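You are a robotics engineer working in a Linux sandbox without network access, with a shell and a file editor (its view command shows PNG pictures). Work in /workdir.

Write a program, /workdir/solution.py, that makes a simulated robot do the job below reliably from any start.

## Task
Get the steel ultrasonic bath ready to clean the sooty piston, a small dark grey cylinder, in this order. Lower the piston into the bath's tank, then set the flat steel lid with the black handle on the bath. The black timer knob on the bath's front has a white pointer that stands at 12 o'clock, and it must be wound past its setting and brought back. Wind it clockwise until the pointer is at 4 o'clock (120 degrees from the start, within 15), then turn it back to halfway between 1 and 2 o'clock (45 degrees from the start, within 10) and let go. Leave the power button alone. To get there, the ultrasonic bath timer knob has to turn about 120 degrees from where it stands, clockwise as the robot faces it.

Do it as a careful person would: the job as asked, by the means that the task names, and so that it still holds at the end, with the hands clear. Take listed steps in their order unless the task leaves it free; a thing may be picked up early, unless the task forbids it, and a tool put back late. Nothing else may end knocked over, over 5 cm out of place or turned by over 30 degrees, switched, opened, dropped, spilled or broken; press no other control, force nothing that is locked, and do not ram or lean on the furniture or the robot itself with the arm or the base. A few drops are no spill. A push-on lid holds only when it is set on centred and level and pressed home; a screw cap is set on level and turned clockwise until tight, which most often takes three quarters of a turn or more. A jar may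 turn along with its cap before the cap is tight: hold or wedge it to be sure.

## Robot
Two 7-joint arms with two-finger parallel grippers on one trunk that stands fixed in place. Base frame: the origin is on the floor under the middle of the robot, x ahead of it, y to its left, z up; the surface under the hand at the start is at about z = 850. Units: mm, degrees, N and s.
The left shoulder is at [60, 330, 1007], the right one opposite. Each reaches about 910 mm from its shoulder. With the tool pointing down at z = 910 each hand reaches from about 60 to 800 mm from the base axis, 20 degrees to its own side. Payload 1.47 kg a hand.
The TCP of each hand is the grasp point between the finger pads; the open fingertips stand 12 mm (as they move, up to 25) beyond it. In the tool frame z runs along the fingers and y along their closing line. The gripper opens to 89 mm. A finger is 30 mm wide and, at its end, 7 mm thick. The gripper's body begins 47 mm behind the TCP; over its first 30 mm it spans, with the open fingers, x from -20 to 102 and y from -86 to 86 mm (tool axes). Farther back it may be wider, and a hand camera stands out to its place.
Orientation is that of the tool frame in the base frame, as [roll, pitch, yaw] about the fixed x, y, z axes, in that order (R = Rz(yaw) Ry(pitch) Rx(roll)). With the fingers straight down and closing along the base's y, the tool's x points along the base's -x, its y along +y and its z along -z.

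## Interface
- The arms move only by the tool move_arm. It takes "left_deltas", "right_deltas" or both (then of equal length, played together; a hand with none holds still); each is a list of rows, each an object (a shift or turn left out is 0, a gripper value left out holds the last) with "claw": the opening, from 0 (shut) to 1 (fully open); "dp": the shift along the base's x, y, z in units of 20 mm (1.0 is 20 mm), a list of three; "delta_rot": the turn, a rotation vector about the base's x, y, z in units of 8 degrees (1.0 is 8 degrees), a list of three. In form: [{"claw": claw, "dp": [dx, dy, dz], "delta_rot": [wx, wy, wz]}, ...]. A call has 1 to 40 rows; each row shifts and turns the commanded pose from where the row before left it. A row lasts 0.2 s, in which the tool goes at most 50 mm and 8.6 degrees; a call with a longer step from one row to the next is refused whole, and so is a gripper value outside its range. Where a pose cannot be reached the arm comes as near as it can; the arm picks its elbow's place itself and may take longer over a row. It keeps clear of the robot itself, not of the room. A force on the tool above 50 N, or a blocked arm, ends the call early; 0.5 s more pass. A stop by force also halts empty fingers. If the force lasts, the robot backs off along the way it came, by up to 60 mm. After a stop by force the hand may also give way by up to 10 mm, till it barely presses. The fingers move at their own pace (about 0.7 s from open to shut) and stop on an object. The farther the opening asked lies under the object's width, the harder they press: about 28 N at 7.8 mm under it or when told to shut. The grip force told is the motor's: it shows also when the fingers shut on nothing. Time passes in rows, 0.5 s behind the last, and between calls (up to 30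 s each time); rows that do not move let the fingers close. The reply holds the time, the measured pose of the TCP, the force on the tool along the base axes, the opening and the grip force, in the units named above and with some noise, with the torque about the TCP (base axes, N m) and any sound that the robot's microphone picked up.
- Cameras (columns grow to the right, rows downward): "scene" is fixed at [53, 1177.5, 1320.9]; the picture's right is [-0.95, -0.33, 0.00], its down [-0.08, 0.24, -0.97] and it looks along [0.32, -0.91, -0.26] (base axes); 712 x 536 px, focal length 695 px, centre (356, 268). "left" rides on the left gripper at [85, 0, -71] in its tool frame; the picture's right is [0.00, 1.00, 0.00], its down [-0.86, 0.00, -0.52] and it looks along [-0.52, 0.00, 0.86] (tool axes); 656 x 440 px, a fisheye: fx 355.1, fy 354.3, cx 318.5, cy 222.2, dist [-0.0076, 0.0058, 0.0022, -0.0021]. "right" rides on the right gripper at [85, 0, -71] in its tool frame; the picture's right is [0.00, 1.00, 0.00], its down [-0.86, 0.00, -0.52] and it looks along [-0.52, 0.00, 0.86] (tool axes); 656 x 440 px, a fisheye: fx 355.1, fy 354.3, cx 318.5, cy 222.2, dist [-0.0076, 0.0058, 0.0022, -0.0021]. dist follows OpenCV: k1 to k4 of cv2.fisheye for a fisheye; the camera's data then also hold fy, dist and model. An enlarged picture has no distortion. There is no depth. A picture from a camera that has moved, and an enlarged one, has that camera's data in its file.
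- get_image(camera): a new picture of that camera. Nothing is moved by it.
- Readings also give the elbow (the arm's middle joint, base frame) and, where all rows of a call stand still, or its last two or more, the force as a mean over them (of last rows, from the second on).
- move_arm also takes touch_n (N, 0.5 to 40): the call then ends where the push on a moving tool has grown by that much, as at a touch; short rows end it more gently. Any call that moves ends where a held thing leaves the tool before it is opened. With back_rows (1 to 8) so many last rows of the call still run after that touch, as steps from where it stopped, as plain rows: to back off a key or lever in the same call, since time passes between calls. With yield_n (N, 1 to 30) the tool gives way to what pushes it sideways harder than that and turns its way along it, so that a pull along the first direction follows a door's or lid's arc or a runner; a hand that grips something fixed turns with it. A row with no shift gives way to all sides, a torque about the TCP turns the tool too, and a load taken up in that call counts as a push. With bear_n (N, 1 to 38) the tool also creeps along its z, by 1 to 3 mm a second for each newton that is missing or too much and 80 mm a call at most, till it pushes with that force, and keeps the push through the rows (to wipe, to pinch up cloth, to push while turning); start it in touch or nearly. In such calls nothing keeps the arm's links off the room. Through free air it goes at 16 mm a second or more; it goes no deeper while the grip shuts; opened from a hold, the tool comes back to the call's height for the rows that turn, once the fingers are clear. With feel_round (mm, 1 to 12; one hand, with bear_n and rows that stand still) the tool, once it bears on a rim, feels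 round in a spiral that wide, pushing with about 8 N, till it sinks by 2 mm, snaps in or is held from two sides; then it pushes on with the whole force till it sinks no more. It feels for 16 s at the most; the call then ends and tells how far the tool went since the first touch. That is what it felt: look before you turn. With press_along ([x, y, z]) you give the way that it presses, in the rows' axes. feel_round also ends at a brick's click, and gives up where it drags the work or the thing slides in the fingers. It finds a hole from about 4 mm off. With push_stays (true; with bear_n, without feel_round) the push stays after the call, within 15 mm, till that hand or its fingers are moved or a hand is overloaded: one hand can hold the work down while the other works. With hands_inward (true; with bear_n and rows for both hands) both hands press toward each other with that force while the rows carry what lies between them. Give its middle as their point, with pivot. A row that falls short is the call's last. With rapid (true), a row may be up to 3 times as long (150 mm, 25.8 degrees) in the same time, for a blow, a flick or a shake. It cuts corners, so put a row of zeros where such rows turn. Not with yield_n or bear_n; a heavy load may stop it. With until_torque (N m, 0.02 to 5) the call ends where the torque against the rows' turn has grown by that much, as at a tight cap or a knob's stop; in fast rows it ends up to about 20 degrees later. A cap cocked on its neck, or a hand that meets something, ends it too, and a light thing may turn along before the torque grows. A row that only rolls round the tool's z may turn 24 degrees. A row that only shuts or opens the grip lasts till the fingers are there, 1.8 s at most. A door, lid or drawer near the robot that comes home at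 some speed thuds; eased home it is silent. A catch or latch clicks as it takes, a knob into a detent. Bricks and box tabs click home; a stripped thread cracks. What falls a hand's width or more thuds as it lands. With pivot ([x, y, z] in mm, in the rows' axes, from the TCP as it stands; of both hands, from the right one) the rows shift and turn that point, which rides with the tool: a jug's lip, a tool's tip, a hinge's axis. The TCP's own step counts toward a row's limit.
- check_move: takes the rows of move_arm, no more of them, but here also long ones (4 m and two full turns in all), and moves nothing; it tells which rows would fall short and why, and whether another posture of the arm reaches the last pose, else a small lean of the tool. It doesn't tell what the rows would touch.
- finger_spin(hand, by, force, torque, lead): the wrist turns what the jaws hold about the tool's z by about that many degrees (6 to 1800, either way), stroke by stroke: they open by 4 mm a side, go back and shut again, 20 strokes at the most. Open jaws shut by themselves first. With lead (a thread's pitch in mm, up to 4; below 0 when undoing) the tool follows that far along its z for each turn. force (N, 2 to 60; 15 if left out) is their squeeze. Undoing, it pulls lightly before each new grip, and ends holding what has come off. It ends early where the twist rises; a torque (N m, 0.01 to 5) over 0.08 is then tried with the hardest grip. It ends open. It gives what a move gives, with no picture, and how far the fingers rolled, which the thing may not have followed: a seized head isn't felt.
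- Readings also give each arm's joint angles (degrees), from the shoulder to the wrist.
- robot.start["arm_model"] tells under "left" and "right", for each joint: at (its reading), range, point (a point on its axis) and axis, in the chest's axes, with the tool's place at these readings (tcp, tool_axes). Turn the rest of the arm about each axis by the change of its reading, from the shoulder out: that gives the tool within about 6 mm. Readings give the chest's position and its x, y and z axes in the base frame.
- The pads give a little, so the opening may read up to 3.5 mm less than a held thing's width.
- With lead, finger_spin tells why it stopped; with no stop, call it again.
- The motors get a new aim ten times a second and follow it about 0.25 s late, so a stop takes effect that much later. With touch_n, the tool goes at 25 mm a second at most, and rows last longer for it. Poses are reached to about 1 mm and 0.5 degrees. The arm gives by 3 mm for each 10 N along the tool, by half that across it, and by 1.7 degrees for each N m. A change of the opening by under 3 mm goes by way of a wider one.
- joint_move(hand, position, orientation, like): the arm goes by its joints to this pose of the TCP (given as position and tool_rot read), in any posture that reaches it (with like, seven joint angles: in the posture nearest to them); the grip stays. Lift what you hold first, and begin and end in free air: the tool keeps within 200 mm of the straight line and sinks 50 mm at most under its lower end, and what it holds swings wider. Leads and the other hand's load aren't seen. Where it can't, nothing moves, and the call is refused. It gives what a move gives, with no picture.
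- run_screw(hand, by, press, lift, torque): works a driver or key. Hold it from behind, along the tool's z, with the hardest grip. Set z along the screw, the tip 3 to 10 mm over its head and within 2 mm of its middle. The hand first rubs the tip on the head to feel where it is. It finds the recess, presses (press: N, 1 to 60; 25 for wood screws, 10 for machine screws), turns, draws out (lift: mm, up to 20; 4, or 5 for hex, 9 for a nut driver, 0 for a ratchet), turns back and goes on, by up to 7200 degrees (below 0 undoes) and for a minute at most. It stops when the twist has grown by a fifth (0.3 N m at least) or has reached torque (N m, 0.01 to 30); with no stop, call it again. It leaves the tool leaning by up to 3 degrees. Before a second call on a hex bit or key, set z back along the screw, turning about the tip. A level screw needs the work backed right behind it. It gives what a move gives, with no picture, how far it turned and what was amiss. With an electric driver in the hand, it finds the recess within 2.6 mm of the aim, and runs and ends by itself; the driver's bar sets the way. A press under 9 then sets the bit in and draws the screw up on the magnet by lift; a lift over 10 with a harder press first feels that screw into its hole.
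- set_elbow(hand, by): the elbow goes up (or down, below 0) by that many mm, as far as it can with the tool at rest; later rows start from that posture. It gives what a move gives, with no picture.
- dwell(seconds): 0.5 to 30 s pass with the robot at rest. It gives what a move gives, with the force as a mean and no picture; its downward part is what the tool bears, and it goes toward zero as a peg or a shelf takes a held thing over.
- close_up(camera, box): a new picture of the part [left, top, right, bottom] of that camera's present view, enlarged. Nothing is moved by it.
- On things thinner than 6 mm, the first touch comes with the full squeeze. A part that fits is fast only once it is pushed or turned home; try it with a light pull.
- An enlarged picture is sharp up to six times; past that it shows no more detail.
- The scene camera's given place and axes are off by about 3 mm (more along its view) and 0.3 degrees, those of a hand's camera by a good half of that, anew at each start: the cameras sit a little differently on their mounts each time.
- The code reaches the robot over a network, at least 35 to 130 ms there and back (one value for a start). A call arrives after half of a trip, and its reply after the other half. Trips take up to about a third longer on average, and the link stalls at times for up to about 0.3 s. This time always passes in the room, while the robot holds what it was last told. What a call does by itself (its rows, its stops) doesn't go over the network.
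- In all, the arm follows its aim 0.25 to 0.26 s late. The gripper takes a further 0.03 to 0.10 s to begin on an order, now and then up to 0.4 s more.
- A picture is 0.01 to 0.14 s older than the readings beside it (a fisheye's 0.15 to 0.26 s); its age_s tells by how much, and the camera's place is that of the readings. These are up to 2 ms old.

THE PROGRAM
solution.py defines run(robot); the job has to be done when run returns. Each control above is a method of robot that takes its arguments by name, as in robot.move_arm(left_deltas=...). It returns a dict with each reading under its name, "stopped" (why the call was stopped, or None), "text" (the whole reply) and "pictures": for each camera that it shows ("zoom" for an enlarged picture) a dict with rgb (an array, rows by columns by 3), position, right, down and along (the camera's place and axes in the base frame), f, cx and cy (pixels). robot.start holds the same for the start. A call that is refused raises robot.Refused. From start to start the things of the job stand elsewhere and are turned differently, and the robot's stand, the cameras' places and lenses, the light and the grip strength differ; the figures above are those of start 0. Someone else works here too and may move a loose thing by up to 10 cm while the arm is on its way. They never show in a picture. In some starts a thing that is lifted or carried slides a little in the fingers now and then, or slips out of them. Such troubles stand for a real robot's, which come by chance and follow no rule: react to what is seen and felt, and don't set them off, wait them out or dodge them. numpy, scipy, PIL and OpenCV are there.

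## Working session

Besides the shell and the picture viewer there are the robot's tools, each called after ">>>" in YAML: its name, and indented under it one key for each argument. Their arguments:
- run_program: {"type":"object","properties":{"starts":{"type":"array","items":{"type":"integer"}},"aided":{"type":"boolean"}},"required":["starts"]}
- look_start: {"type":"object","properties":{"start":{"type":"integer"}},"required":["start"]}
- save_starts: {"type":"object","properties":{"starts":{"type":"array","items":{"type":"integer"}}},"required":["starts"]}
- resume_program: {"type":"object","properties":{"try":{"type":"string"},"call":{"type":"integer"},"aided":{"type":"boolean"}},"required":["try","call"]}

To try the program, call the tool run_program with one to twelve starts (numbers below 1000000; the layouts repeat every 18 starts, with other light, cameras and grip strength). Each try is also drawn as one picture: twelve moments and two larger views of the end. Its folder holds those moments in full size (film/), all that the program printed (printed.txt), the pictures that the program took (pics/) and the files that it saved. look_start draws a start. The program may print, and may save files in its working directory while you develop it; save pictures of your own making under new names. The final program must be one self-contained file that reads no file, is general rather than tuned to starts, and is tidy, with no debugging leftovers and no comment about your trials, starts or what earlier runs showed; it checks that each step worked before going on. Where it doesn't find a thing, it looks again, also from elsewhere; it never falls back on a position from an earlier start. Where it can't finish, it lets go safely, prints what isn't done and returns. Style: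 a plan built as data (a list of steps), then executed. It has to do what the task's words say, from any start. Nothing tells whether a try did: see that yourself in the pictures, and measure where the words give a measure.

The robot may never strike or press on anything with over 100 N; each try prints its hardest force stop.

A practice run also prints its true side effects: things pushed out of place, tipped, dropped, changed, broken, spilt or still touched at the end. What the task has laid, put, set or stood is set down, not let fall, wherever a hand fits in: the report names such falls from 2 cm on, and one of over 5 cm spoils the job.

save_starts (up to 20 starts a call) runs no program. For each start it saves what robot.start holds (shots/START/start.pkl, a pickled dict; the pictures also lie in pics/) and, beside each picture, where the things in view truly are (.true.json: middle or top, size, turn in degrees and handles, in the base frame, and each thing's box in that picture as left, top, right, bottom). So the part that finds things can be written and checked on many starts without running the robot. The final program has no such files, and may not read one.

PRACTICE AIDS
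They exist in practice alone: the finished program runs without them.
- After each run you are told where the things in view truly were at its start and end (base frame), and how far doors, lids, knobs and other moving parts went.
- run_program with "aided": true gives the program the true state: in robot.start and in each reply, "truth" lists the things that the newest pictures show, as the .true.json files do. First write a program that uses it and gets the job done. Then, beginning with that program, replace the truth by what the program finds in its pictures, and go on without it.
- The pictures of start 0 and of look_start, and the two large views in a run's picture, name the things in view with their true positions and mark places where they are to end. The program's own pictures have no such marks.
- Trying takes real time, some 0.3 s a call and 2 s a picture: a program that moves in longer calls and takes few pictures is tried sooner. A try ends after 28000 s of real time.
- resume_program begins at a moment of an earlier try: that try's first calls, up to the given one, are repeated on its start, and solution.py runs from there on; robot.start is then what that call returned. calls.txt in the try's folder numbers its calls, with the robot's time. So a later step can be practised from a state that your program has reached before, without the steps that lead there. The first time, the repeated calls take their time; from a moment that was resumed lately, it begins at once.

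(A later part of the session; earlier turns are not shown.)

```bash
cd /workdir/dev && cat p1_things.py
```

```text
# ---------------------------------------------------------------- what the things look like

def pads_outline(eye):
    """The open fingers' silhouette, in the tool frame."""
    one = np.vstack([line((-12, 44.5, 11.6), (11, 44.5, 11.6), 5), line((-14.3, 44.5, 9), (-14.3, 44.5, -18), 4),
                     line((15, 52, 9), (15, 53.2, -18), 5), line((15, 46.5, 11.6), (15, 50.5, 11.6), 1)])
    return np.vstack([one, one * (1, -1, 1)])


def finger_hulls(opening):
    """Convex parts of the gripper that its own camera sees, in the tool frame."""
    tip, half = fingertip(opening), opening / 2
    parts = [box_points((-15.5, 15.5), (half - 0.5, half + 10), (tip - 37, tip + 0.5)),
             box_points((-12, 12), (half + 2, half + 24), (tip - 62, tip - 33)),
             box_points((-12, 12), (min(half, 20), half + 45), (-70, tip - 50))]
    return parts + [part * (1, -1, 1) for part in parts] + [box_points((-22, 22), (-60, 60), (-70, -45))]


def cylinder_outline(eye, radius, low, high, count):
    """The silhouette of a cylinder round the z axis."""
    aside, toward = np.hypot(eye[0], eye[1]), heading(eye)
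    if aside <= radius:
        return arc(radius, np.clip(eye[2], low, high), count)
    half = np.degrees(np.arccos(radius / aside))
    parts = []
    for height, faces_eye in ((low, eye[2] < low), (high, eye[2] > high)):
        first, last = (half, 360 - half) if faces_eye else (-half, half)
        parts.append(arc(radius, height, round(count * (last - first) / 360), toward + first, toward + last))
    flank = round(count * (high - low) / (2 * np.pi * radius) * aside / np.linalg.norm(eye))
    for side in (toward - half, toward + half):
        parts.append(carry(turn("z", side), line((radius, 0, low), (radius, 0, high), flank)))
    return np.vstack(parts)


def standing_outline(eye):
    """The piston's skirt is a little slimmer than its widest part, and its edges are rounded."""
    return cylinder_outline(eye, PISTON_RADIUS - 0.9, -PISTON_HEIGHT / 2 + 0.2, PISTON_HEIGHT / 2 - 1.2, 16)


def upended_outline(eye):
    """Upside down, the piston shows its hollow inside a thin rim."""
    body = cylinder_outline(eye, PISTON_RADIUS - 0.5, -PISTON_HEIGHT / 2 + 1.2, PISTON_HEIGHT / 2, 16)
    return np.vstack([body, arc(PISTON_RADIUS - 3.7, PISTON_HEIGHT / 2, 12)])


def outline_in(frame, outline, eye):
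    """The outline of a thing that stands at a pose within another frame."""
    return carry(frame, outline((eye - frame[:3, 3]) @ frame[:3, :3]))


def lying_outline(eye):
    return outline_in(turn("x", 90), standing_outline, eye)


PLATE = rectangle(LID_HALF, LID_THICK, 22)
BEND = carry(shift(0, 28, 12.5) @ turn("y", -90), arc(11, 0, 2, 0, 90))
HANDLE = np.vstack([line((0, -28, 23.5), (0, 28, 23.5), 3), BEND, BEND * (1, -1, 1)])


def handle_outline(eye):
    across = np.cross(np.gradient(HANDLE, axis=1), eye - HANDLE)
    across *= 3.4 / np.linalg.norm(across, axis=-1, keepdims=True)
    return np.vstack([HANDLE + across, HANDLE - across])


def lid_outline(eye):
    return np.vstack([PLATE, handle_outline(eye)])


def rim_outline(eye):
    return np.vstack([rectangle(BATH_HALF - 0.5, -1.5, 25, 8), rectangle(TANK_HALF, -1.5, 25)])


def on_front(middle, half):
    """A rectangle, high by wide, on the bath's front."""
    return carry(shift(*middle) @ turn("y", 90), rectangle(half, 0, 10, 1))


def bath_outline(eye):
    if eye[0] > -BATH_HALF[0] - 60:
        return rim_outline(eye)
    corners = [line((-BATH_HALF[0], y, -10), (-BATH_HALF[0], y, -160), 6) for y in (-BATH_HALF[1], BATH_HALF[1])]
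    front = np.vstack([on_front(DISPLAY_AT, DISPLAY_HALF), *corners])
    return np.vstack([front, rim_outline(eye)]) if eye[2] > 30 else front


def knob_outline(eye):
    """The knob's silhouette. Its frame: origin where it meets the bath, x into the bath, z along the pointer."""
    return outline_in(turn("y", -90), lambda eye: cylinder_outline(eye, KNOB_RADIUS, 0, KNOB_LENGTH, 14), eye)


def pointer_outline(eye):
    return np.vstack([line((-KNOB_LENGTH - 1, y, 4), (-KNOB_LENGTH - 1, y, 10), 6) for y in (-1.15, 1.15)])


# How the piston may rest. Its light (a range) and its tint are its tones relative to the brown bench's.
Stance = namedtuple("Stance", "outline height plan_view yaws light tint")
ROUND, OBLONG = arc(PISTON_RADIUS, PISTON_HEIGHT / 2, 12), rectangle((PISTON_RADIUS, PISTON_HEIGHT / 2), 4, 10, 0)
STANDING = Stance(standing_outline, PISTON_HEIGHT, ROUND, [0], (-0.7, 0.0), (-0.45, 0.03))
UPENDED = Stance(upended_outline, PISTON_HEIGHT, ROUND, [0], (-1.7, -0.85), (-0.16, 0.06))
LYING = Stance(lying_outline, 2 * PISTON_RADIUS, OBLONG, range(-90, 90, 10), (-0.7, 0.6), (-0.45, 0.03))


# ---------------------------------------------------------------- finding the things

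WORKSPACE = (475, 0), (525, 1000)
MOUNT_AREA = (45, 0), (105, 240)
Sighting = namedtuple("Sighting", "pose match stance")


def tone(views, pose, points):
    """The median tones at points of a thing, in each view that shows some of them."""
    samples = [view.sample(carry(pose, points.reshape(-1, 3))) for view in views]
    samples = [sample[np.isfinite(sample[:, 0])] for sample in samples]
    return np.array([np.median(sample, 0) if len(sample) else [np.nan] * 3 for sample in samples])


def contrast(views, pose, inner, outer):
    """By how much the tones at one set of points exceed those at another; zero where that isn't seen."""
    steps = tone(views, pose, inner) - tone(views, pose, outer)
    steps = steps[np.isfinite(steps[:, 0])]
    return steps.mean(0) if len(steps) else np.zeros(3)


def candidates(edges, height, views, middle, reach, yaws, count, cell=4.0):
    """Level poses near a middle at which the views' edges look most like a flat outline."""
    rim = int(np.abs(edges[..., :2]).max() * 1.5 / cell) + 2
    xs, ys = (at + cell * np.arange(-half, half + 1) for at, half in zip(middle, np.array(reach) // cell + rim))
    grid = np.stack(np.meshgrid(xs, ys, [height + edges[..., 2].mean()], indexing="ij"), -1)[:, :, 0]
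    field = np.zeros(grid.shape[:2], np.complex64)
    for view in views:
        along_x, along_y = np.nan_to_num(np.gradient(view.sample(grid), axis=(0, 1)))
        squares = (along_x + 1j * along_y) ** 2
        field += (ndimage.gaussian_filter(squares.sum(-1), 0.8)
                  / (ndimage.gaussian_filter(np.abs(squares).sum(-1), 0.8) + 0.004))
    field, scores = np.dstack([field.real, field.imag]), []
    for yaw in yaws:
        points = carry(turn("z", yaw), edges)[..., :2]
        normals = np.gradient(points, axis=1) @ (1j, -1)
        pattern = np.zeros((2 * rim + 1,) * 2, np.complex64)
        np.add.at(pattern, tuple(np.round(points / cell + rim).astype(int).T), (normals / np.abs(normals)).T ** 2)
        scores.append(cv2.matchTemplate(field, np.dstack([pattern.real, pattern.imag]), cv2.TM_CCORR))
    best, which = np.max(scores, 0), np.argmax(scores, 0)
    peaks = np.argwhere(best == ndimage.maximum_filter(best, 5))
    peaks = peaks[np.argsort(-best[tuple(peaks.T)])[:count]]
    return [placed(xs[i + rim], ys[j + rim], height, yaws[which[i, j]]) for i, j in peaks]


def best_of(fits):
    return max((found for found in fits if found), key=lambda found: found.match, default=None)


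def seek_bath(views):
    """The bath: a double rim, and under it a front with a dark display and a white button."""
    fits = []
    for pose in candidates(rim_outline(None), BENCH + BATH_HEIGHT, views, *WORKSPACE, range(-90, 90, 3), 8):
        facing = pose @ turn("z", 180 * (pose[:2, 0] @ pose[:2, 3] < 0))
        found = fit(bath_outline, facing, views, (10, 10, 0, 0, 0, 3))
        display, button = (contrast(views, found.pose, on_front(at, half), on_front(at + (0, 0, 35), (7, 14)))[LIGHT]
                           for at, half in ((DISPLAY_AT, (7, 24)), (BUTTON_AT, (2, 2))))
        if found.match > 0.6 and found.seen > 0.35 and display < -0.5 and button > 0.15:
            fits.append(found)
    return best_of(fits)


def bench_behind(view, points, bath):
    """The tones seen toward some points, leaving out those where the bath stands behind them."""
    rays = points.reshape(-1, 3) - view.position
    ground = view.position + rays * (BENCH - view.position[2]) / rays[:, 2:]
    open_bench = (np.abs((ground - bath[:3, 3]) @ bath[:3, :2]) > BATH_HALF + 3).any(1)
    tones = view.sample(ground)
    return tones[open_bench & np.isfinite(tones[:, 0])]


def piston_colours(views, pose, stance, bath):
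    """How well the colours fit a grey thing with brown bench all round it: about 0.5 if well, else less."""
    if pose[2, 3] < BENCH:
        return 0.5
    ratings = []
    ground = carry(pose, np.vstack([arc(radius, -stance.height / 2, 8) for radius in (45, 65, 85)]))
    for view, body in zip(views, tone(views, pose, arc(10, 12, 6))):
        ring = bench_behind(view, carry(pose, 1.5 * stance.outline(view.eye(pose) / 1.5)), bath)
        around = bench_behind(view, ground, bath)
        if len(ring) and len(around) and np.isfinite(body[LIGHT]):
            bench = np.median(around, 0)
            light, tint = (body - bench)[LIGHT], (body - bench)[1:]
            clutter = min(np.percentile(np.linalg.norm((ring - bench)[:, 1:], axis=1), 80), 0.25)
            ratings.append(0.9 - 2 * (np.linalg.norm(tint - stance.tint) + clutter
                                      + abs(light - np.clip(light, *stance.light))))
    return np.mean(ratings) if ratings else -1.0


def piston_near(views, pose, stance, spread):
    found = fit(stance.outline, pose, views, (spread, spread, 0, 0, 0, 2 * spread * (stance is LYING)))
    return found._replace(match=found.match * (found.seen > 0.6))


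def seek_piston(views, floor, area, rate, least):
    """The piston and its stance on a floor: where the outline's match and a further rating add up best."""
    sightings = []
    for stance in (STANDING, UPENDED, LYING):
        for pose in candidates(stance.plan_view, floor + stance.height / 2, views, *area, stance.yaws, 30, 3.0):
            if rate(views, pose, stance) > least - 1.1:
                found = piston_near(views, pose, stance, 8)
                match = found.match * found.seen + rate(views, found.pose, stance)
                sightings.append(Sighting(found.pose, match, stance))
    return best_of(sighting for sighting in sightings if sighting.match > least)


def clearest(views, pose, outline, reach):
    """The mean strength of the clearest edges within some pixels of an outline."""
    found = np.concatenate([edge_strength(view, carry(pose, outline(view.eye(pose))), reach).max(1) for view in views])
    return found[np.isfinite(found)].sum() / max(np.isfinite(found).sum(), 1)


def lid_near(views, pose):
    """A blank plate with a handle near this pose: level or, on the bench, propped up on something."""
    found = fit(lid_outline, pose, views, (8, 8, 0, 0, 0, 3))
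    if 0.3 < found.match < 0.85 and pose[2, 3] < BENCH + BATH_HEIGHT / 2:
        propped = found
        for _ in range(2):
            propped = fit(lid_outline, propped.pose, views, (8, 8, 12, 5, 5, 2), 7)
        if propped.match > found.match + 0.1 and propped.pose[2, 3] > BENCH:
            found = propped
    handle = clearest(views, found.pose, handle_outline, 1)
    plate = clearest(views, found.pose, lambda eye: rectangle(TANK_HALF, LID_THICK, 25), 5)
    return found if found.match > 0.66 and found.seen > 0.55 and handle > plate + 0.15 else None


def seek_lid(views, bath):
    """The lid, on the bench or on the bath."""
    poses = candidates(PLATE, BENCH, views, *WORKSPACE, range(-90, 90, 3), 4)
    poses += candidates(PLATE, bath[2, 3], views, bath[:2, 3], (90, 90), range(-90, 90, 3), 3)
    return best_of(lid_near(views, pose) for pose in poses)


def knob_near(view, knob, spread):
    found = fit(knob_outline, knob, [view], (0, spread, spread, 0, 0, 0))
    if found.match < 0.6 or found.seen < 0.4:
        raise Blocked("the timer knob is not to be seen where it was expected")
    return found.pose


def pointer_angle(view, knob):
    """Degrees from 12 o'clock, clockwise as the robot faces the knob."""
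    knob = knob_near(view, knob, 3)
    angles = np.arange(-60, 300, 3)
    dials = np.array([knob @ turn("x", angle) for angle in angles])
    stripes = np.array([[(-KNOB_LENGTH - 1, y, z) for z in np.linspace(4.5, 8.5, 5)] for y in (-2.6, 0, 2.6)])
    light = np.nan_to_num(view.sample(carry(dials, stripes.reshape(-1, 3)))[..., LIGHT]).reshape(-1, 3, 5)
    ridge = np.median(light[:, 1] - np.maximum(light[:, 0], light[:, 2]), axis=1)
    if ridge.max() < 0.1:
        raise Blocked("the knob's pointer cannot be made out")
    dial = fit(pointer_outline, dials[ridge.argmax()], [view], (0, 1.5, 0, 10, 0, 0), 8).pose
    twist = Rotation.from_matrix(knob[:3, :3].T @ dial[:3, :3]).as_rotvec(degrees=True)[0]
    return float(wrapped(twist - 120) + 120)
```

```bash
cd /workdir/dev && cat p2_hand.py p3_plan.py
```

```text
# ---------------------------------------------------------------- driving a hand

READY_HEIGHT = BENCH + 290


def ready_above(pose):
    return raised(pose, max(READY_HEIGHT - pose[2, 3], 0))


class Hand(Arm):
    """One arm as it is driven: its commanded pose, its readings and its camera."""

    def __init__(self, robot, name):
        super().__init__(robot.start, name)
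        self.robot, self.name = robot, name
        self.camera_error = np.zeros(3)
        self.parked = False
        self.read(robot.start)
        self.aim = self.pose

    def call(self, control, **arguments):
        try:
            return getattr(self.robot, control)(**arguments)
        except self.robot.Refused as refusal:
            raise Blocked(f"{control} was refused for the {self.name} hand: {refusal}") from None

    def read(self, reply):
        self.pose = shift(*reply[self.name + "_position"])
        self.pose[:3, :3] = Rotation.from_euler("xyz", reply[self.name + "_tool_rot"], degrees=True).as_matrix()
        self.force = np.array(reply[self.name + "_contact_force"])
        self.opening = reply[self.name + "_grip_width"]
        self.joints = np.array(reply[self.name + "_joint angles"])

    def calibrate(self, picture):
        """Measure how far the camera is from its given place, by where it sees the open fingers."""
        fingers = fit(pads_outline, self.pose, [View(picture)], (6, 6, 6, 0, 0, 0), 7)
        if fingers.match > 0.6:
            self.camera_error = (self.pose[:3, 3] - fingers.pose[:3, 3]) @ self.pose[:3, :3]

    def view(self, picture=None, held=()):
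        """What the camera sees past the fingers and past what they hold."""
        picture = picture or self.call("get_image", camera=self.name)["pictures"][self.name]
        hidden = [carry(self.pose, part) for part in (*finger_hulls(self.opening), *held)]
        return View(picture, self.pose[:3, :3] @ self.camera_error, hidden)

    def rows(self, route, step, step_degrees):
        poses = [self.aim] + subdivided([self.aim, *route], step, step_degrees)
        steps = (difference(*pair) for pair in zip(poses, poses[1:]))
        return [{"dp": (move / 20).tolist(), "delta_rot": (spin / 8).tolist()} for move, spin in steps]

    def play(self, rows, **options):
        """Run rows; return why they were stopped, or None."""
        self.parked = False
        for first in range(0, len(rows), 40):
            reply = self.call("move_arm", **{self.name + "_deltas": rows[first:first + 40]}, **options)
            self.read(reply)
            if reply["stopped"]:
                self.aim = self.pose
                if "left the tool" in reply["stopped"]:
                    raise Trouble(f"it slipped out of the {self.name} hand")
                return reply["stopped"]
        return None

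    def arrive(self, goal):
        """Put a part of each miss down to the commanded pose, so that no error builds up over many calls."""
        self.aim = shift(*0.3 * (self.pose - goal)[:3, 3]) @ goal

    def move(self, *route, step=40.0, step_degrees=8.0):
        """Go through free air and come to rest at the route's end."""
        stopped = self.play(self.rows(route, step, step_degrees) + [{}, {}])
        if stopped:
            raise Blocked(f"the {self.name} hand was stopped: {stopped}")
        self.arrive(route[-1])
        miss, twist = map(np.linalg.norm, difference(self.pose, route[-1]))
        if miss > 8 or twist > 4:
            self.aim = self.pose
            raise Blocked(f"the {self.name} hand fell short by {miss:.0f} mm and {twist:.0f} degrees")

    def feel(self, *route, force=5.0, step=4.0):
        """Go slowly along a route; tell whether a touch ended it."""
        if self.play(self.rows(route, step, 3.0), touch_n=force):
            return True
        self.arrive(route[-1])
        return False

    def distance_to(self, pose):
        return np.linalg.norm(pose[:3, 3] - self.pose[:3, 3])

    def grip(self, opening):
        self.play([{"claw": opening / FULL_OPENING}])

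    def holds(self, width, within=4.0):
        return abs(self.opening - width) < within

    def rest(self, seconds=0.5):
        self.read(self.call("dwell", seconds=seconds))

    def can_drive(self, route):
        reply = self.call("check_move", **{self.name + "_deltas": self.rows(route, 1000, 90)})
        return "would fall short" not in reply["text"]

    def swing_to(self, pose, joints):
        """Go to a pose in free air, in the posture nearest to the joint angles given."""
        angles = Rotation.from_matrix(pose[:3, :3]).as_euler("xyz", degrees=True)
        reply = self.call("joint_move", hand=self.name, position=pose[:3, 3].tolist(),
                          orientation=angles.tolist(), like=joints.tolist())
        self.parked = False
        self.read(reply)
        self.aim = self.pose
        if reply["stopped"]:
            raise Blocked(f"the {self.name} arm was stopped: {reply['stopped']}")

    def withdraw(self):
        """Back out along the fingers, then go up and toward the shoulder, to where the air is free."""
        rise = READY_HEIGHT - self.aim[2, 3]
        if rise > 5:
            out = backed(self.aim, min(rise, 140))
            reach = out[:2, 3] - self.shoulder[:2]
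            self.move(out, shift(*reach * min(480 / np.linalg.norm(reach) - 1, 0)) @ ready_above(out), step=25)

    def outlook(self, point, stand_off):
        """A pose high over the bench from which the camera sees a point clear of the fingers."""
        reach = np.linalg.norm(point[:2] - self.shoulder[:2])
        out, height = np.clip(reach - stand_off, 280, 470), BENCH + 370
        lean = np.clip(heading((height + 90 - point[2], reach - out - 55)) + 18, 0, 55)
        return placed(*self.shoulder[:2], height, self.bearing(point)) @ shift(out) @ downward(lean)

    def park(self):
        """Draw the hand back beside the robot, out of the other one's way."""
        if self.parked:
            return
        side = np.sign(self.shoulder[1])
        inward, outward = (self.shoulder[:2] + offset for offset in ((300, -60 * side), (110, 300 * side)))
        yaw = heading(self.pose[:2, 0]) - self.bearing(self.pose[:3, 3])
        if abs(self.joints[6]) > 100 or self.pose[2, 2] > -0.95:
            yaw = 0.0
        route = [placed(*spot, BENCH + 300, self.bearing(spot) + yaw) @ downward() for spot in (inward, outward)]
        joints, _ = self.follow([route])
        self.swing_to(route[0], joints[0])
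        self.move(route[1], step=50)
        self.parked = True


# ---------------------------------------------------------------- choosing grasps

# A way to handle a thing. Its route is a function of the bath's pose and the thing's, so that
# it can be laid anew after each closer look.
Way = namedtuple("Way", "hand kind route width clearance cost")
PistonRoute = namedtuple("PistonRoute", "ready hover take lift front over inside put away")
DrawingRoute = namedtuple("DrawingRoute", "ready hover take lift front put")
LidRoute = namedtuple("LidRoute", "ready hover take clear lift front over low put out look")
KnobRoute = namedtuple("KnobRoute", "ready look take back forth")

PISTON_ROOM, PISTON_RELEASE = 26.0, 14.0
HANDLE_OPENING = 24.0
KNOB_OPENING = 2 * KNOB_RADIUS + 12
STROKE = 44.0


def gap_to_bath(bath, poses, points):
    return bath_gap(carry(np.linalg.inv(bath) @ np.array(poses), points)).min()


def gap_to_bench_edge(take, points):
    """For a grasp below the bench: how far the hand, coming and going, stays on the robot's side of it."""
    if take[2, 3] > BENCH:
        return np.inf
    swept = carry(np.array([take, backed(take, 60)]), points)
    return MOUNT_FRONT - swept[swept[..., 2] < BENCH + 10, 0].max()


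def ranked(ways, bath, thing, blocked):
    """The ways that the arms can follow, best first, each with the joints to begin it with."""
    rated = []
    for name in HANDS:
        own = [way for way in ways if way.hand.name == name and way.clearance > 2]
        if not own:
            continue
        for way, joints, margin in zip(own, *own[0].hand.follow([list(way.route(bath, thing)) for way in own])):
            if margin > 2:
                score = np.sqrt(min(margin / 25, 1)) + np.sqrt(min(way.clearance / 12, 1))
                rated.append((score - way.cost - 0.5 * blocked[name, way.kind], way, joints))
    return [(way, joints) for _, way, joints in sorted(rated, key=lambda entry: -entry[0])]


def tank_spot(bath, hand, grasp, width, height):
    """Where on the tank's floor the piston, held by this grasp, leaves the most room, and that room."""
    points = carry(grasp, hand_points(width + PISTON_RELEASE))
    facing = wrapped(hand.bearing(bath[:3, 3]) - heading(bath[:3, 0]))
    spots = np.array([placed(x, y, height / 2 - TANK_DEPTH, yaw) for x, y, yaw in product(
        range(14, 37, 2), (-15, 0, 15), (0, facing / 2, facing, facing * 1.5))])
    behind = PISTON_RADIUS if PISTON_HEIGHT in (width, height) else PISTON_HEIGHT / 2
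    room = np.minimum(bath_gap(carry(spots, points)).min(1), TANK_HALF[0] - behind - spots[:, 0, 3])
    reach = np.linalg.norm((bath @ spots)[:, :2, 3] - hand.shoulder[:2], axis=1)
    best = np.argmax(room - 0.02 * reach - 0.05 * np.abs(spots[:, 1, 3]))
    return spots[best], room[best]


def piston_route(yaw, grasp, spot, bath, piston):
    take, put = piston @ turn("z", yaw) @ grasp, bath @ spot @ grasp
    over, facing = PISTON_HEIGHT / 2 + 25, heading(spot[:3, 0])
    front = bath @ placed(-150, 0, over, facing) @ grasp
    return PistonRoute(
        ready=ready_above(take), hover=raised(take, 110), take=take,
        lift=raised(take, bath[2, 3] + over - piston[2, 3]), front=front,
        over=bath @ placed(-12, spot[1, 3], over, facing) @ turn("y", -6) @ grasp,
        inside=backed(put, 40), put=put, away=ready_above(front))


def piston_grips(hand, piston, stance):
    """For each width that the piston offers, the hand's headings in the piston's frame."""
    if stance is LYING:
        return {PISTON_HEIGHT: [0, 180], 2 * PISTON_RADIUS: [-90, 90]}
    ahead = hand.bearing(piston[:3, 3]) - heading(piston[:3, 0])
    return {2 * PISTON_RADIUS: [ahead + aside for aside in (0, -45, 45, -90, 90, -135, 135)]}


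def piston_ways(hands, bath, piston, stance):
    """Grasps from above, leaning so far that the hand's camera stays off the rim."""
    ways = []
    for hand, (lean, depth) in product(hands, ((13, 25), (17, 24), (21, 21), (21, 24), (24, 18))):
        grasp = shift(z=stance.height / 2 - depth) @ downward(lean) @ shift(lean / 2.2, 0, -fingertip(40))
        for width, yaws in piston_grips(hand, piston, stance).items():
            if stance is LYING and width < PISTON_HEIGHT and depth <= PISTON_RADIUS + 3:
                continue
            spot, room = tank_spot(bath, hand, grasp, width, stance.height)
            points = hand_points(width + PISTON_ROOM)
            for number, yaw in enumerate(yaws):
                route = partial(piston_route, yaw, grasp, spot)
                take = route(bath, piston).take
                aside = wrapped(heading(take[:2, 0]) - hand.bearing(piston[:3, 3]))
                beside_bath = carry(np.linalg.inv(bath) @ take, points)[:, 0].max() > -BATH_HALF[0] - 15
                gap = min(gap_to_bath(bath, [take], points) / 2, gap_to_bench_edge(take, points))
                ways.append(Way(hand, ("piston", width, number), route, width, clearance=min(room, gap),
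                                cost=lean / 100 + abs(aside) / 900 + 0.5 * beside_bath))
    return ways


def drawing_route(grasp, bath, piston):
    take, (_, across, height) = piston @ grasp, (np.linalg.inv(bath) @ piston)[:3, 3]
    spot = bath @ shift(-BATH_HALF[0] - 115, np.clip(across, -60, 0), height)
    put = shift(*(spot - piston)[:3, 3]) @ take
    return DrawingRoute(ready_above(take), raised(take, 110), take, raised(take, 8), raised(put, 8), put)


def drawing_ways(hands, bath, piston, stance):
    """Grasps that lean far enough to draw the piston from the bath's wall into the open."""
    ways = []
    for hand, lean in product(hands, (0, 15, 25, 35, 45)):
        for width, yaws in piston_grips(hand, piston, stance).items():
            for number, yaw in enumerate(yaws):
                route = partial(drawing_route, turn("z", yaw) @ downward(lean) @ shift(z=6 - fingertip(width)))
                poses = route(bath, piston)
                gap = gap_to_bath(bath, [poses.take, poses.hover], hand_points(width + PISTON_ROOM))
                ways.append(Way(hand, ("drawing", width, number), route, width, gap / 1.5, lean / 200))
    return ways


def lid_grasp(side, tip, lean):
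    """The deepest grasp of the handle that keeps the fingers off the plate, in the lid's frame."""
    grasp = shift(z=BAR_HEIGHT) @ turn("y", -tip) @ turn("z", side) @ downward(lean)
    lowest = carry(grasp, finger_points(HANDLE_OPENING))[:, 2].min()
    return grasp @ shift(z=(LID_THICK + 3.5 - lowest) / grasp[2, 2])


def lid_route(flip, grasp, shoulders, bath, lid):
    """The lid comes in from the front and a little from the left, and is centred just over the rim."""
    take = lid @ turn("z", flip) @ grasp
    hover, put = backed(take, 110) @ shift(25), bath @ grasp
    ending = raised(put, 8), put, backed(put, 40), bath @ shift(-110, 0, 115) @ grasp @ shift(25)
    if lid[2, 3] > bath[2, 3] - 20:
        return LidRoute(ready_above(hover), hover, take, *[raised(take, 8)] * 4, *ending)
    away = min((lid[:2, 3] - shoulder[:2] for shoulder in shoulders), key=np.linalg.norm)
    away *= max(340 / np.linalg.norm(away) - 1, 0)
    level = placed(*(lid[:2, 3] + away), bath[2, 3] + 30, heading(lid[:3, 0]) + flip)
    return LidRoute(ready_above(hover), hover, take, raised(take, 25), level @ grasp,
                    bath @ shift(-210, 25, 30) @ grasp, bath @ shift(0, 25, 30) @ grasp, *ending)


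def lid_ways(hands, bath, lid):
    ways = []
    slants = (0, 0), (14, 0), (24, 0), (24, 12), (24, -12), (32, 0), (32, 12), (32, -12)
    for hand, flip, side, (tip, lean) in product(hands, (0, 180), (-90, 90), slants):
        route = partial(lid_route, flip, lid_grasp(side, tip, lean), [other.shoulder for other in hands])
        poses = route(bath, lid)
        swing = abs(wrapped(heading(lid[:3, 0]) + flip - heading(bath[:3, 0])))
        if swing < 45 or lid[2, 3] < bath[2, 3] - 20:
            ways.append(Way(hand, ("lid", flip, side), route, BAR_WIDTH,
                            clearance=gap_to_bath(bath, [poses.take, poses.hover], hand_points(HANDLE_OPENING)),
                            cost=tip / 100 + abs(lean) / 100 + swing / 900))
    return ways


def knob_route(pitch, bath, knob):
    """The fingers come slanting from above; the camera, under them, faces the pointer."""
    grasp = downward(90 - pitch) @ turn("z", 180)
    fingers = carry(grasp, finger_points(2 * KNOB_RADIUS))
    grasp = shift(-3.5 - fingers[:, 0].max(), 0, -18 - fingers[:, 2].min()) @ grasp
    return KnobRoute(
        ready=ready_above(knob @ shift(-100) @ grasp), look=knob @ shift(-45) @ grasp, take=knob @ grasp,
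        back=knob @ turn("x", -STROKE / 2) @ grasp, forth=knob @ turn("x", STROKE / 2) @ grasp)


def knob_ways(hands):
    return [Way(hand, ("knob", pitch), partial(knob_route, pitch), 2 * KNOB_RADIUS, 12, (pitch - 45) / 200)
            for hand, pitch in product(hands, (45, 52, 59, 66))]
```

```bash
cd /workdir/dev && cat p4_job.py
```

```text
# ---------------------------------------------------------------- the steps

BENCH_PARTS = [(620, 0), (330, 300), (330, -300), (600, 450), (600, -450), (250, 650), (250, -650)]


class Job:
    """What is known about the things, and the steps that handle them."""

    def __init__(self, robot):
        self.hands = [Hand(robot, name) for name in HANDS]
        for hand in self.hands:
            hand.calibrate(robot.start["pictures"][hand.name])
        self.views = [hand.view(robot.start["pictures"][hand.name]) for hand in self.hands]
        self.bath = self.thing = self.stance = None
        self.way = self.last_known = self.tank_view = None
        self.carrying = False
        self.blocked = Counter()
        self.mistaken = []

    @property
    def route(self):
        return self.way.route(self.bath, self.thing)

    def make_room_for(self, hand):
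        for other in self.hands:
            if other is not hand:
                other.park()

    def begin(self, ways):
        """Choose a way of handling the thing and bring its hand to where it starts."""
        self.way = None
        for way, joints in ranked(ways, self.bath, self.thing, self.blocked)[:8]:
            route = way.route(self.bath, self.thing)
            self.make_room_for(way.hand)
            try:
                way.hand.swing_to(route.ready, joints)
            except Blocked:
                continue
            if way.hand.can_drive(route):
                self.way = way
                return way.hand
        raise Trouble("neither hand has a way to it")

    def outlooks(self, places, stand_off):
        """The latest wide views; then new ones, of the places given and of every part of the bench."""
        if self.views:
            yield self.views
        parts = [shift(x, y, BENCH) for x, y in BENCH_PARTS]
        if places:
            parts.sort(key=partial(apart, places[0]))
        for place in places + parts:
            point = place[:3, 3]
            for hand in sorted(self.hands, key=lambda hand: np.linalg.norm(point - hand.shoulder) + 120 * hand.parked):
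                pose = hand.outlook(point, stand_off)
                try:
                    self.make_room_for(hand)
                    hand.swing_to(pose, hand.follow([[pose]])[0][0])
                except Blocked:
                    continue
                hand.rest()
                self.views = [hand.view()]
                yield self.views
                break

    def search(self, seek, *places, stand_off=60, sure=0.0):
        """Look about till something is found that matches well enough to be sure; else take the best."""
        best = None
        for views in self.outlooks([place for place in places if place is not None], stand_off):
            best = best_of([best, seek(views)])
            if best and best.match > sure:
                break
        if not best:
            raise Trouble("it is not to be seen from any side")
        return best

    def find_bath(self):
        self.bath = self.search(seek_bath, self.bath, stand_off=350).pose

    def measure_bath(self, view):
        """Measure the bath's place anew in a close view from above."""
        found = fit(bath_outline, self.bath, [view], (8, 8, 0, 0, 0, 3))
        if found.match < 0.6 or found.seen < 0.4:
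            raise Trouble("the bath is not where it was seen")
        self.bath = found.pose

    def rate_outside(self, views, pose, stance):
        """What speaks for the piston being here, before the bath: its colours, and nearness to where it last was."""
        if within(pose, self.bath, BATH_HALF + 14) or (pose - self.bath)[:3, 3] @ self.bath[:3, 0] > 0:
            return -1.0
        near = 0.0 if self.last_known is None else np.clip(1.5 - apart(pose, self.last_known) / 200, 0, 1)
        doubt = sum(apart(pose, spot) < 30 for spot in self.mistaken)
        return piston_colours(views, pose, stance, self.bath) + 0.15 * (near - doubt)

    def rate_in_tank(self, views, pose, stance):
        return 0.15 * (apart(pose, self.last_known) < 30) if within(pose, self.bath, TANK_HALF - 12) else -1.0

    def seek_outside(self, views):
        floors = [(BENCH, WORKSPACE)]
        if all(view.position[0] < MOUNT_FRONT for view in views):
            floors.append((MOUNT, MOUNT_AREA))
        return best_of(seek_piston(views, *floor, self.rate_outside, 0.95) for floor in floors)

    def find_piston(self):
        places = [] if self.last_known is None else [self.last_known, shift(*MOUNT_AREA[0], MOUNT)]
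        self.thing, _, self.stance = self.search(self.seek_outside, *places, sure=1.15)
        if self.last_known is None:
            self.last_known = self.thing

    def sight_piston(self, spread, least, by_colour):
        views = [self.way.hand.view()]
        found = piston_near(views, self.thing, self.stance, spread)
        if found.match + by_colour * min(piston_colours(views, found.pose, self.stance, self.bath), 0.45) < least:
            self.mistaken.append(self.thing)
            raise Trouble("the piston is not where it was seen")
        self.thing = self.last_known = found.pose

    def close_on_thing(self):
        hand = self.way.hand
        hand.grip(0)
        hand.rest()
        if not hand.holds(self.way.width):
            raise Trouble(f"the fingers closed to {hand.opening:.0f} mm, not to {self.way.width:.0f}")

    def carry_on(self, *route, **pace):
        self.way.hand.move(*route, **pace)
        if not self.way.hand.holds(self.way.width):
            raise Trouble("it is no longer held as it was taken")

    def take_piston(self, ways):
        hand = self.begin(ways(self.hands, self.bath, self.thing, self.stance))
        hand.move(self.route.hover)
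        self.sight_piston(10, 0.88, by_colour=True)
        hand.grip(self.way.width + PISTON_ROOM)
        hand.move(raised(self.route.take, 40))
        if hand.feel(self.route.take, step=5):
            raise Blocked("the fingers met something beside the piston")
        self.sight_piston(6, 0.45, by_colour=False)
        if hand.distance_to(self.route.take) > 3:
            hand.move(self.route.take, step=5)
        self.close_on_thing()
        self.carrying = True
        self.carry_on(self.route.lift, step=30)

    def free_piston(self):
        """Where the bath leaves no grasp that also fits into the tank, draw the piston into the open."""
        if not within(self.thing, self.bath, BATH_HALF + 100) or ranked(
                piston_ways(self.hands, self.bath, self.thing, self.stance), self.bath, self.thing, self.blocked):
            return
        self.take_piston(drawing_ways)
        hand, route = self.way.hand, self.route
        hand.feel(route.front, step=5)
        hand.feel(raised(hand.aim, -20), force=3, step=1.5)
        hand.grip(self.way.width + PISTON_ROOM)
        self.carrying, self.last_known = False, hand.pose @ np.linalg.inv(route.take) @ self.thing
        hand.move(ready_above(hand.aim))
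        hand.grip(FULL_OPENING)
        self.views = []
        self.find_piston()

    def lower_piston(self):
        hand, route = self.way.hand, self.route
        self.carry_on(route.front, route.over, step=30)
        piston = box_points((-25, 25), (-25, 25), (-30, 25))
        in_hand = np.linalg.inv(route.take) @ self.thing
        self.measure_bath(hand.view(held=[carry(in_hand, piston)]))
        route = self.route
        touched = (hand.feel(route.over, route.inside, backed(route.put, 8), step=5)
                   or hand.feel(route.put, raised(route.put, -10), force=3, step=1.5))
        if not touched or hand.distance_to(route.put) > 18:
            raise Blocked("the piston did not come to rest on the tank's floor")
        hand.grip(self.way.width + PISTON_RELEASE)
        self.carrying, self.last_known = False, hand.pose @ in_hand
        hand.move(backed(hand.aim, 40), route.over, step=15)
        hand.grip(FULL_OPENING)

    def look_into_tank(self):
        hand, route = self.way.hand, self.route
        if hand.distance_to(route.over) > 10:
            hand.move(route.away, route.over)
        self.tank_view = hand.view()
        hand.move(route.away)
        self.measure_bath(self.tank_view)

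    def check_piston(self):
        tank = self.bath[:2, 3], (120, 120)
        if not seek_piston([self.tank_view], self.bath[2, 3] - TANK_DEPTH, tank, self.rate_in_tank, 0.58):
            raise Trouble("the piston is not to be seen in the tank")
        self.last_known = None

    def find_lid(self):
        before_bath = self.bath @ shift(-250, 0, -BATH_HEIGHT)
        self.thing = self.last_known = self.search(
            partial(seek_lid, bath=self.bath), self.last_known, before_bath, self.bath).pose

    def pick_lid(self):
        hand = self.begin(lid_ways(self.hands, self.bath, self.thing))
        hand.move(self.route.hover)
        found = seek_lid([hand.view()], self.bath)
        if not found or apart(found.pose, self.thing) > 20:
            raise Trouble("the lid is not where it was seen")
        turned = abs(wrapped(heading(found.pose[:, 0]) - heading(self.thing[:, 0]))) > 90
        self.thing = found.pose @ turn("z", 180 * turned)
        take = self.route.take
        hand.grip(HANDLE_OPENING)
        hand.move(backed(take, 40))
        if hand.feel(take):
            if hand.distance_to(take) > 8:
                raise Blocked("the fingers met something before they were round the handle")
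            hand.move(backed(hand.aim, 3))
        if fit(lid_outline, self.thing, [hand.view()], (6, 6, 6, 0, 0, 2)).match < 0.5:
            raise Trouble("the lid is not under the fingers")
        self.close_on_thing()
        self.carrying = True
        self.carry_on(self.route.clear, step=10)

    def levelled_route(self):
        """The lid's route, made up for any turn that the lid has taken between the fingers."""
        hand, route = self.way.hand, self.route
        outline = partial(outline_in, np.linalg.inv(route.put) @ self.bath, lid_outline)
        found = fit(outline, hand.pose, [hand.view()], (4, 2, 5, 1, 18, 1), 8)
        if found.match > 0.6 and np.linalg.norm(difference(hand.pose, found.pose)[1]) > 3:
            slide = np.linalg.inv(found.pose) @ hand.pose
            levelled = {name: getattr(route, name) @ slide for name in ("front", "over", "low", "put")}
            if hand.can_drive(levelled.values()):
                return route._replace(**levelled)
        return route

    def set_lid(self):
        hand = self.way.hand
        self.carry_on(self.route.lift, self.route.front, step=25, step_degrees=6)
        route = self.levelled_route()
        self.carry_on(route.front, route.over, step=25, step_degrees=6)
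        low = route.low
        if hand.feel(raised(route.over, low[2, 3] - route.over[2, 3]), force=4):
            hand.move(raised(hand.aim, 8))
            low = raised(low, hand.aim[2, 3] - low[2, 3])
        if hand.feel(low, force=3):
            raise Blocked("the lid met something over the bath")
        if not hand.feel(raised(route.put, -10), step=1.5) or hand.pose[2, 3] > route.put[2, 3] + 22:
            raise Blocked("the lid did not come to rest on the rim")
        hand.grip(HANDLE_OPENING)
        self.carrying = False
        self.last_known = self.bath
        hand.move(backed(hand.aim, 40), step=15)
        hand.move(route.look, step=25)
        hand.grip(FULL_OPENING)

    def check_lid(self):
        found = seek_lid([self.way.hand.view()], self.bath)
        if not found:
            raise Trouble("the lid is not to be seen on the bath")
        self.last_known = found.pose
        miss = np.linalg.norm((found.pose - self.bath)[:3, 3])
        twist = abs(wrapped(heading(found.pose[:, 0]) - heading(self.bath[:, 0]), 180))
        if miss > 9 or twist > 4:
            raise Trouble(f"the lid is off by {miss:.0f} mm and {twist:.0f} degrees")

    def face_knob(self):
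        self.thing = self.bath @ shift(*KNOB_AT)
        hand = self.begin(knob_ways(self.hands))
        hand.move(self.route.look)
        self.thing = knob_near(hand.view(), self.thing, 7)
        hand.grip(KNOB_OPENING)

    def reach_round_knob(self):
        hand = self.way.hand
        if hand.feel(self.route.take):
            short = hand.distance_to(self.route.take)
            if short > 5:
                raise Blocked("the fingers met something before they were round the knob")
            self.thing = self.thing @ shift(-short - 2.5)
            hand.move(self.route.take)

    def roll_round_knob(self, angle):
        hand, knob = self.way.hand, self.thing
        grasp = np.linalg.inv(knob) @ self.route.take
        now = Rotation.from_matrix((np.linalg.inv(knob) @ hand.aim @ np.linalg.inv(grasp))[:3, :3])
        angles = np.linspace(now.as_rotvec(degrees=True)[0], angle, 2 + int(STROKE / 4))[1:]
        hand.move(*(knob @ turn("x", part) @ grasp for part in angles))

    def turn_knob(self, target):
        """Read the pointer, turn the knob by what is missing in short strokes, back off and read it again."""
        hand = self.way.hand
        for tries_left in (3, 2, 1, 0):
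            missing = target - pointer_angle(hand.view(), self.thing)
            if abs(missing) < (4 if tries_left else 7):
                return
            if not tries_left:
                raise Trouble(f"the pointer stayed {abs(missing):.0f} degrees from its mark")
            self.reach_round_knob()
            strokes = int(np.ceil(abs(missing) / STROKE))
            for _ in range(strokes):
                self.roll_round_knob(-missing / strokes / 2)
                self.close_on_thing()
                self.roll_round_knob(missing / strokes / 2)
                hand.grip(KNOB_OPENING)
            self.roll_round_knob(0)
            hand.move(self.route.look, step=10)

    def leave_knob(self):
        self.way.hand.move(self.route.ready)
        self.way.hand.grip(FULL_OPENING)

    def put_back(self):
        """Set what is held down where it was taken from, or else right below."""
        hand, route = self.way.hand, self.route
        try:
            hand.withdraw()
            over_bath = hand.distance_to(self.bath) < np.linalg.norm((ready_above(route.front) - self.bath)[:3, 3])
            hand.move(*[route.front] * int(over_bath), route.lift, raised(route.take, 25), step=25)
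        except Blocked as trouble:
            print(f"On the way back: {trouble}.")
        hand.feel(raised(hand.aim, min(BENCH, route.take[2, 3] - 10) - hand.aim[2, 3]), force=4, step=5)

    def get_clear(self, trouble):
        """After a trouble: let go safely and bring the working hand up into free air."""
        self.views = []
        if self.way is None:
            return
        hand = self.way.hand
        self.blocked[hand.name, self.way.kind] += isinstance(trouble, Blocked)
        try:
            hand.rest()
            if self.carrying and hand.opening < 3:
                self.last_known = shift(*hand.pose[:2, 3], BENCH)
            elif self.carrying:
                self.put_back()
        except Trouble as further:
            print(f"While putting it back: {further}.")
        self.carrying = False
        try:
            hand.grip(min(max(hand.opening, self.way.width) + 12, FULL_OPENING))
            hand.withdraw()
            hand.grip(FULL_OPENING)
        except Trouble as further:
            print(f"While getting clear: {further}.")


# ---------------------------------------------------------------- the plan

Step = namedtuple("Step", "name action back_to")
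WOUND, SETTING = 120.0, 45.0
TRIES = 7

PLAN = [
    Step("find the bath", Job.find_bath, "find the bath"),
    Step("find the piston", Job.find_piston, "find the piston"),
    Step("get the piston clear of the bath", Job.free_piston, "find the piston"),
    Step("pick up the piston", partial(Job.take_piston, ways=piston_ways), "find the piston"),
    Step("lower the piston into the tank", Job.lower_piston, "look into the tank"),
    Step("look into the tank", Job.look_into_tank, "find the bath"),
    Step("see the piston in the tank", Job.check_piston, "find the piston"),
    Step("find the lid", Job.find_lid, "find the lid"),
    Step("pick up the lid", Job.pick_lid, "find the lid"),
    Step("set the lid on the bath", Job.set_lid, "see the lid square on the bath"),
    Step("see the lid square on the bath", Job.check_lid, "find the lid"),
    Step("face the timer knob", Job.face_knob, "face the timer knob"),
    Step("wind the knob to 4 o'clock", partial(Job.turn_knob, target=WOUND), "face the timer knob"),
    Step("turn the knob back to its setting", partial(Job.turn_knob, target=SETTING), "face the timer knob"),
    Step("take the hand away", Job.leave_knob, "take the hand away"),
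]


def run(robot):
    job = Job(robot)
    names = [step.name for step in PLAN]
    failures, index = Counter(), 0
    while index < len(PLAN):
        step = PLAN[index]
        try:
            step.action(job)
            index += 1
        except Trouble as trouble:
            print(f"Could not {step.name}: {trouble}.")
            job.get_clear(trouble)
            failures[step.name] += 1
            index = names.index(step.back_to)
            if failures[step.name] >= TRIES:
                print("Not done: " + "; ".join(names[index:]) + ".")
                return
    print("Done: the piston is in the tank, the lid is on and the timer is set.")
```

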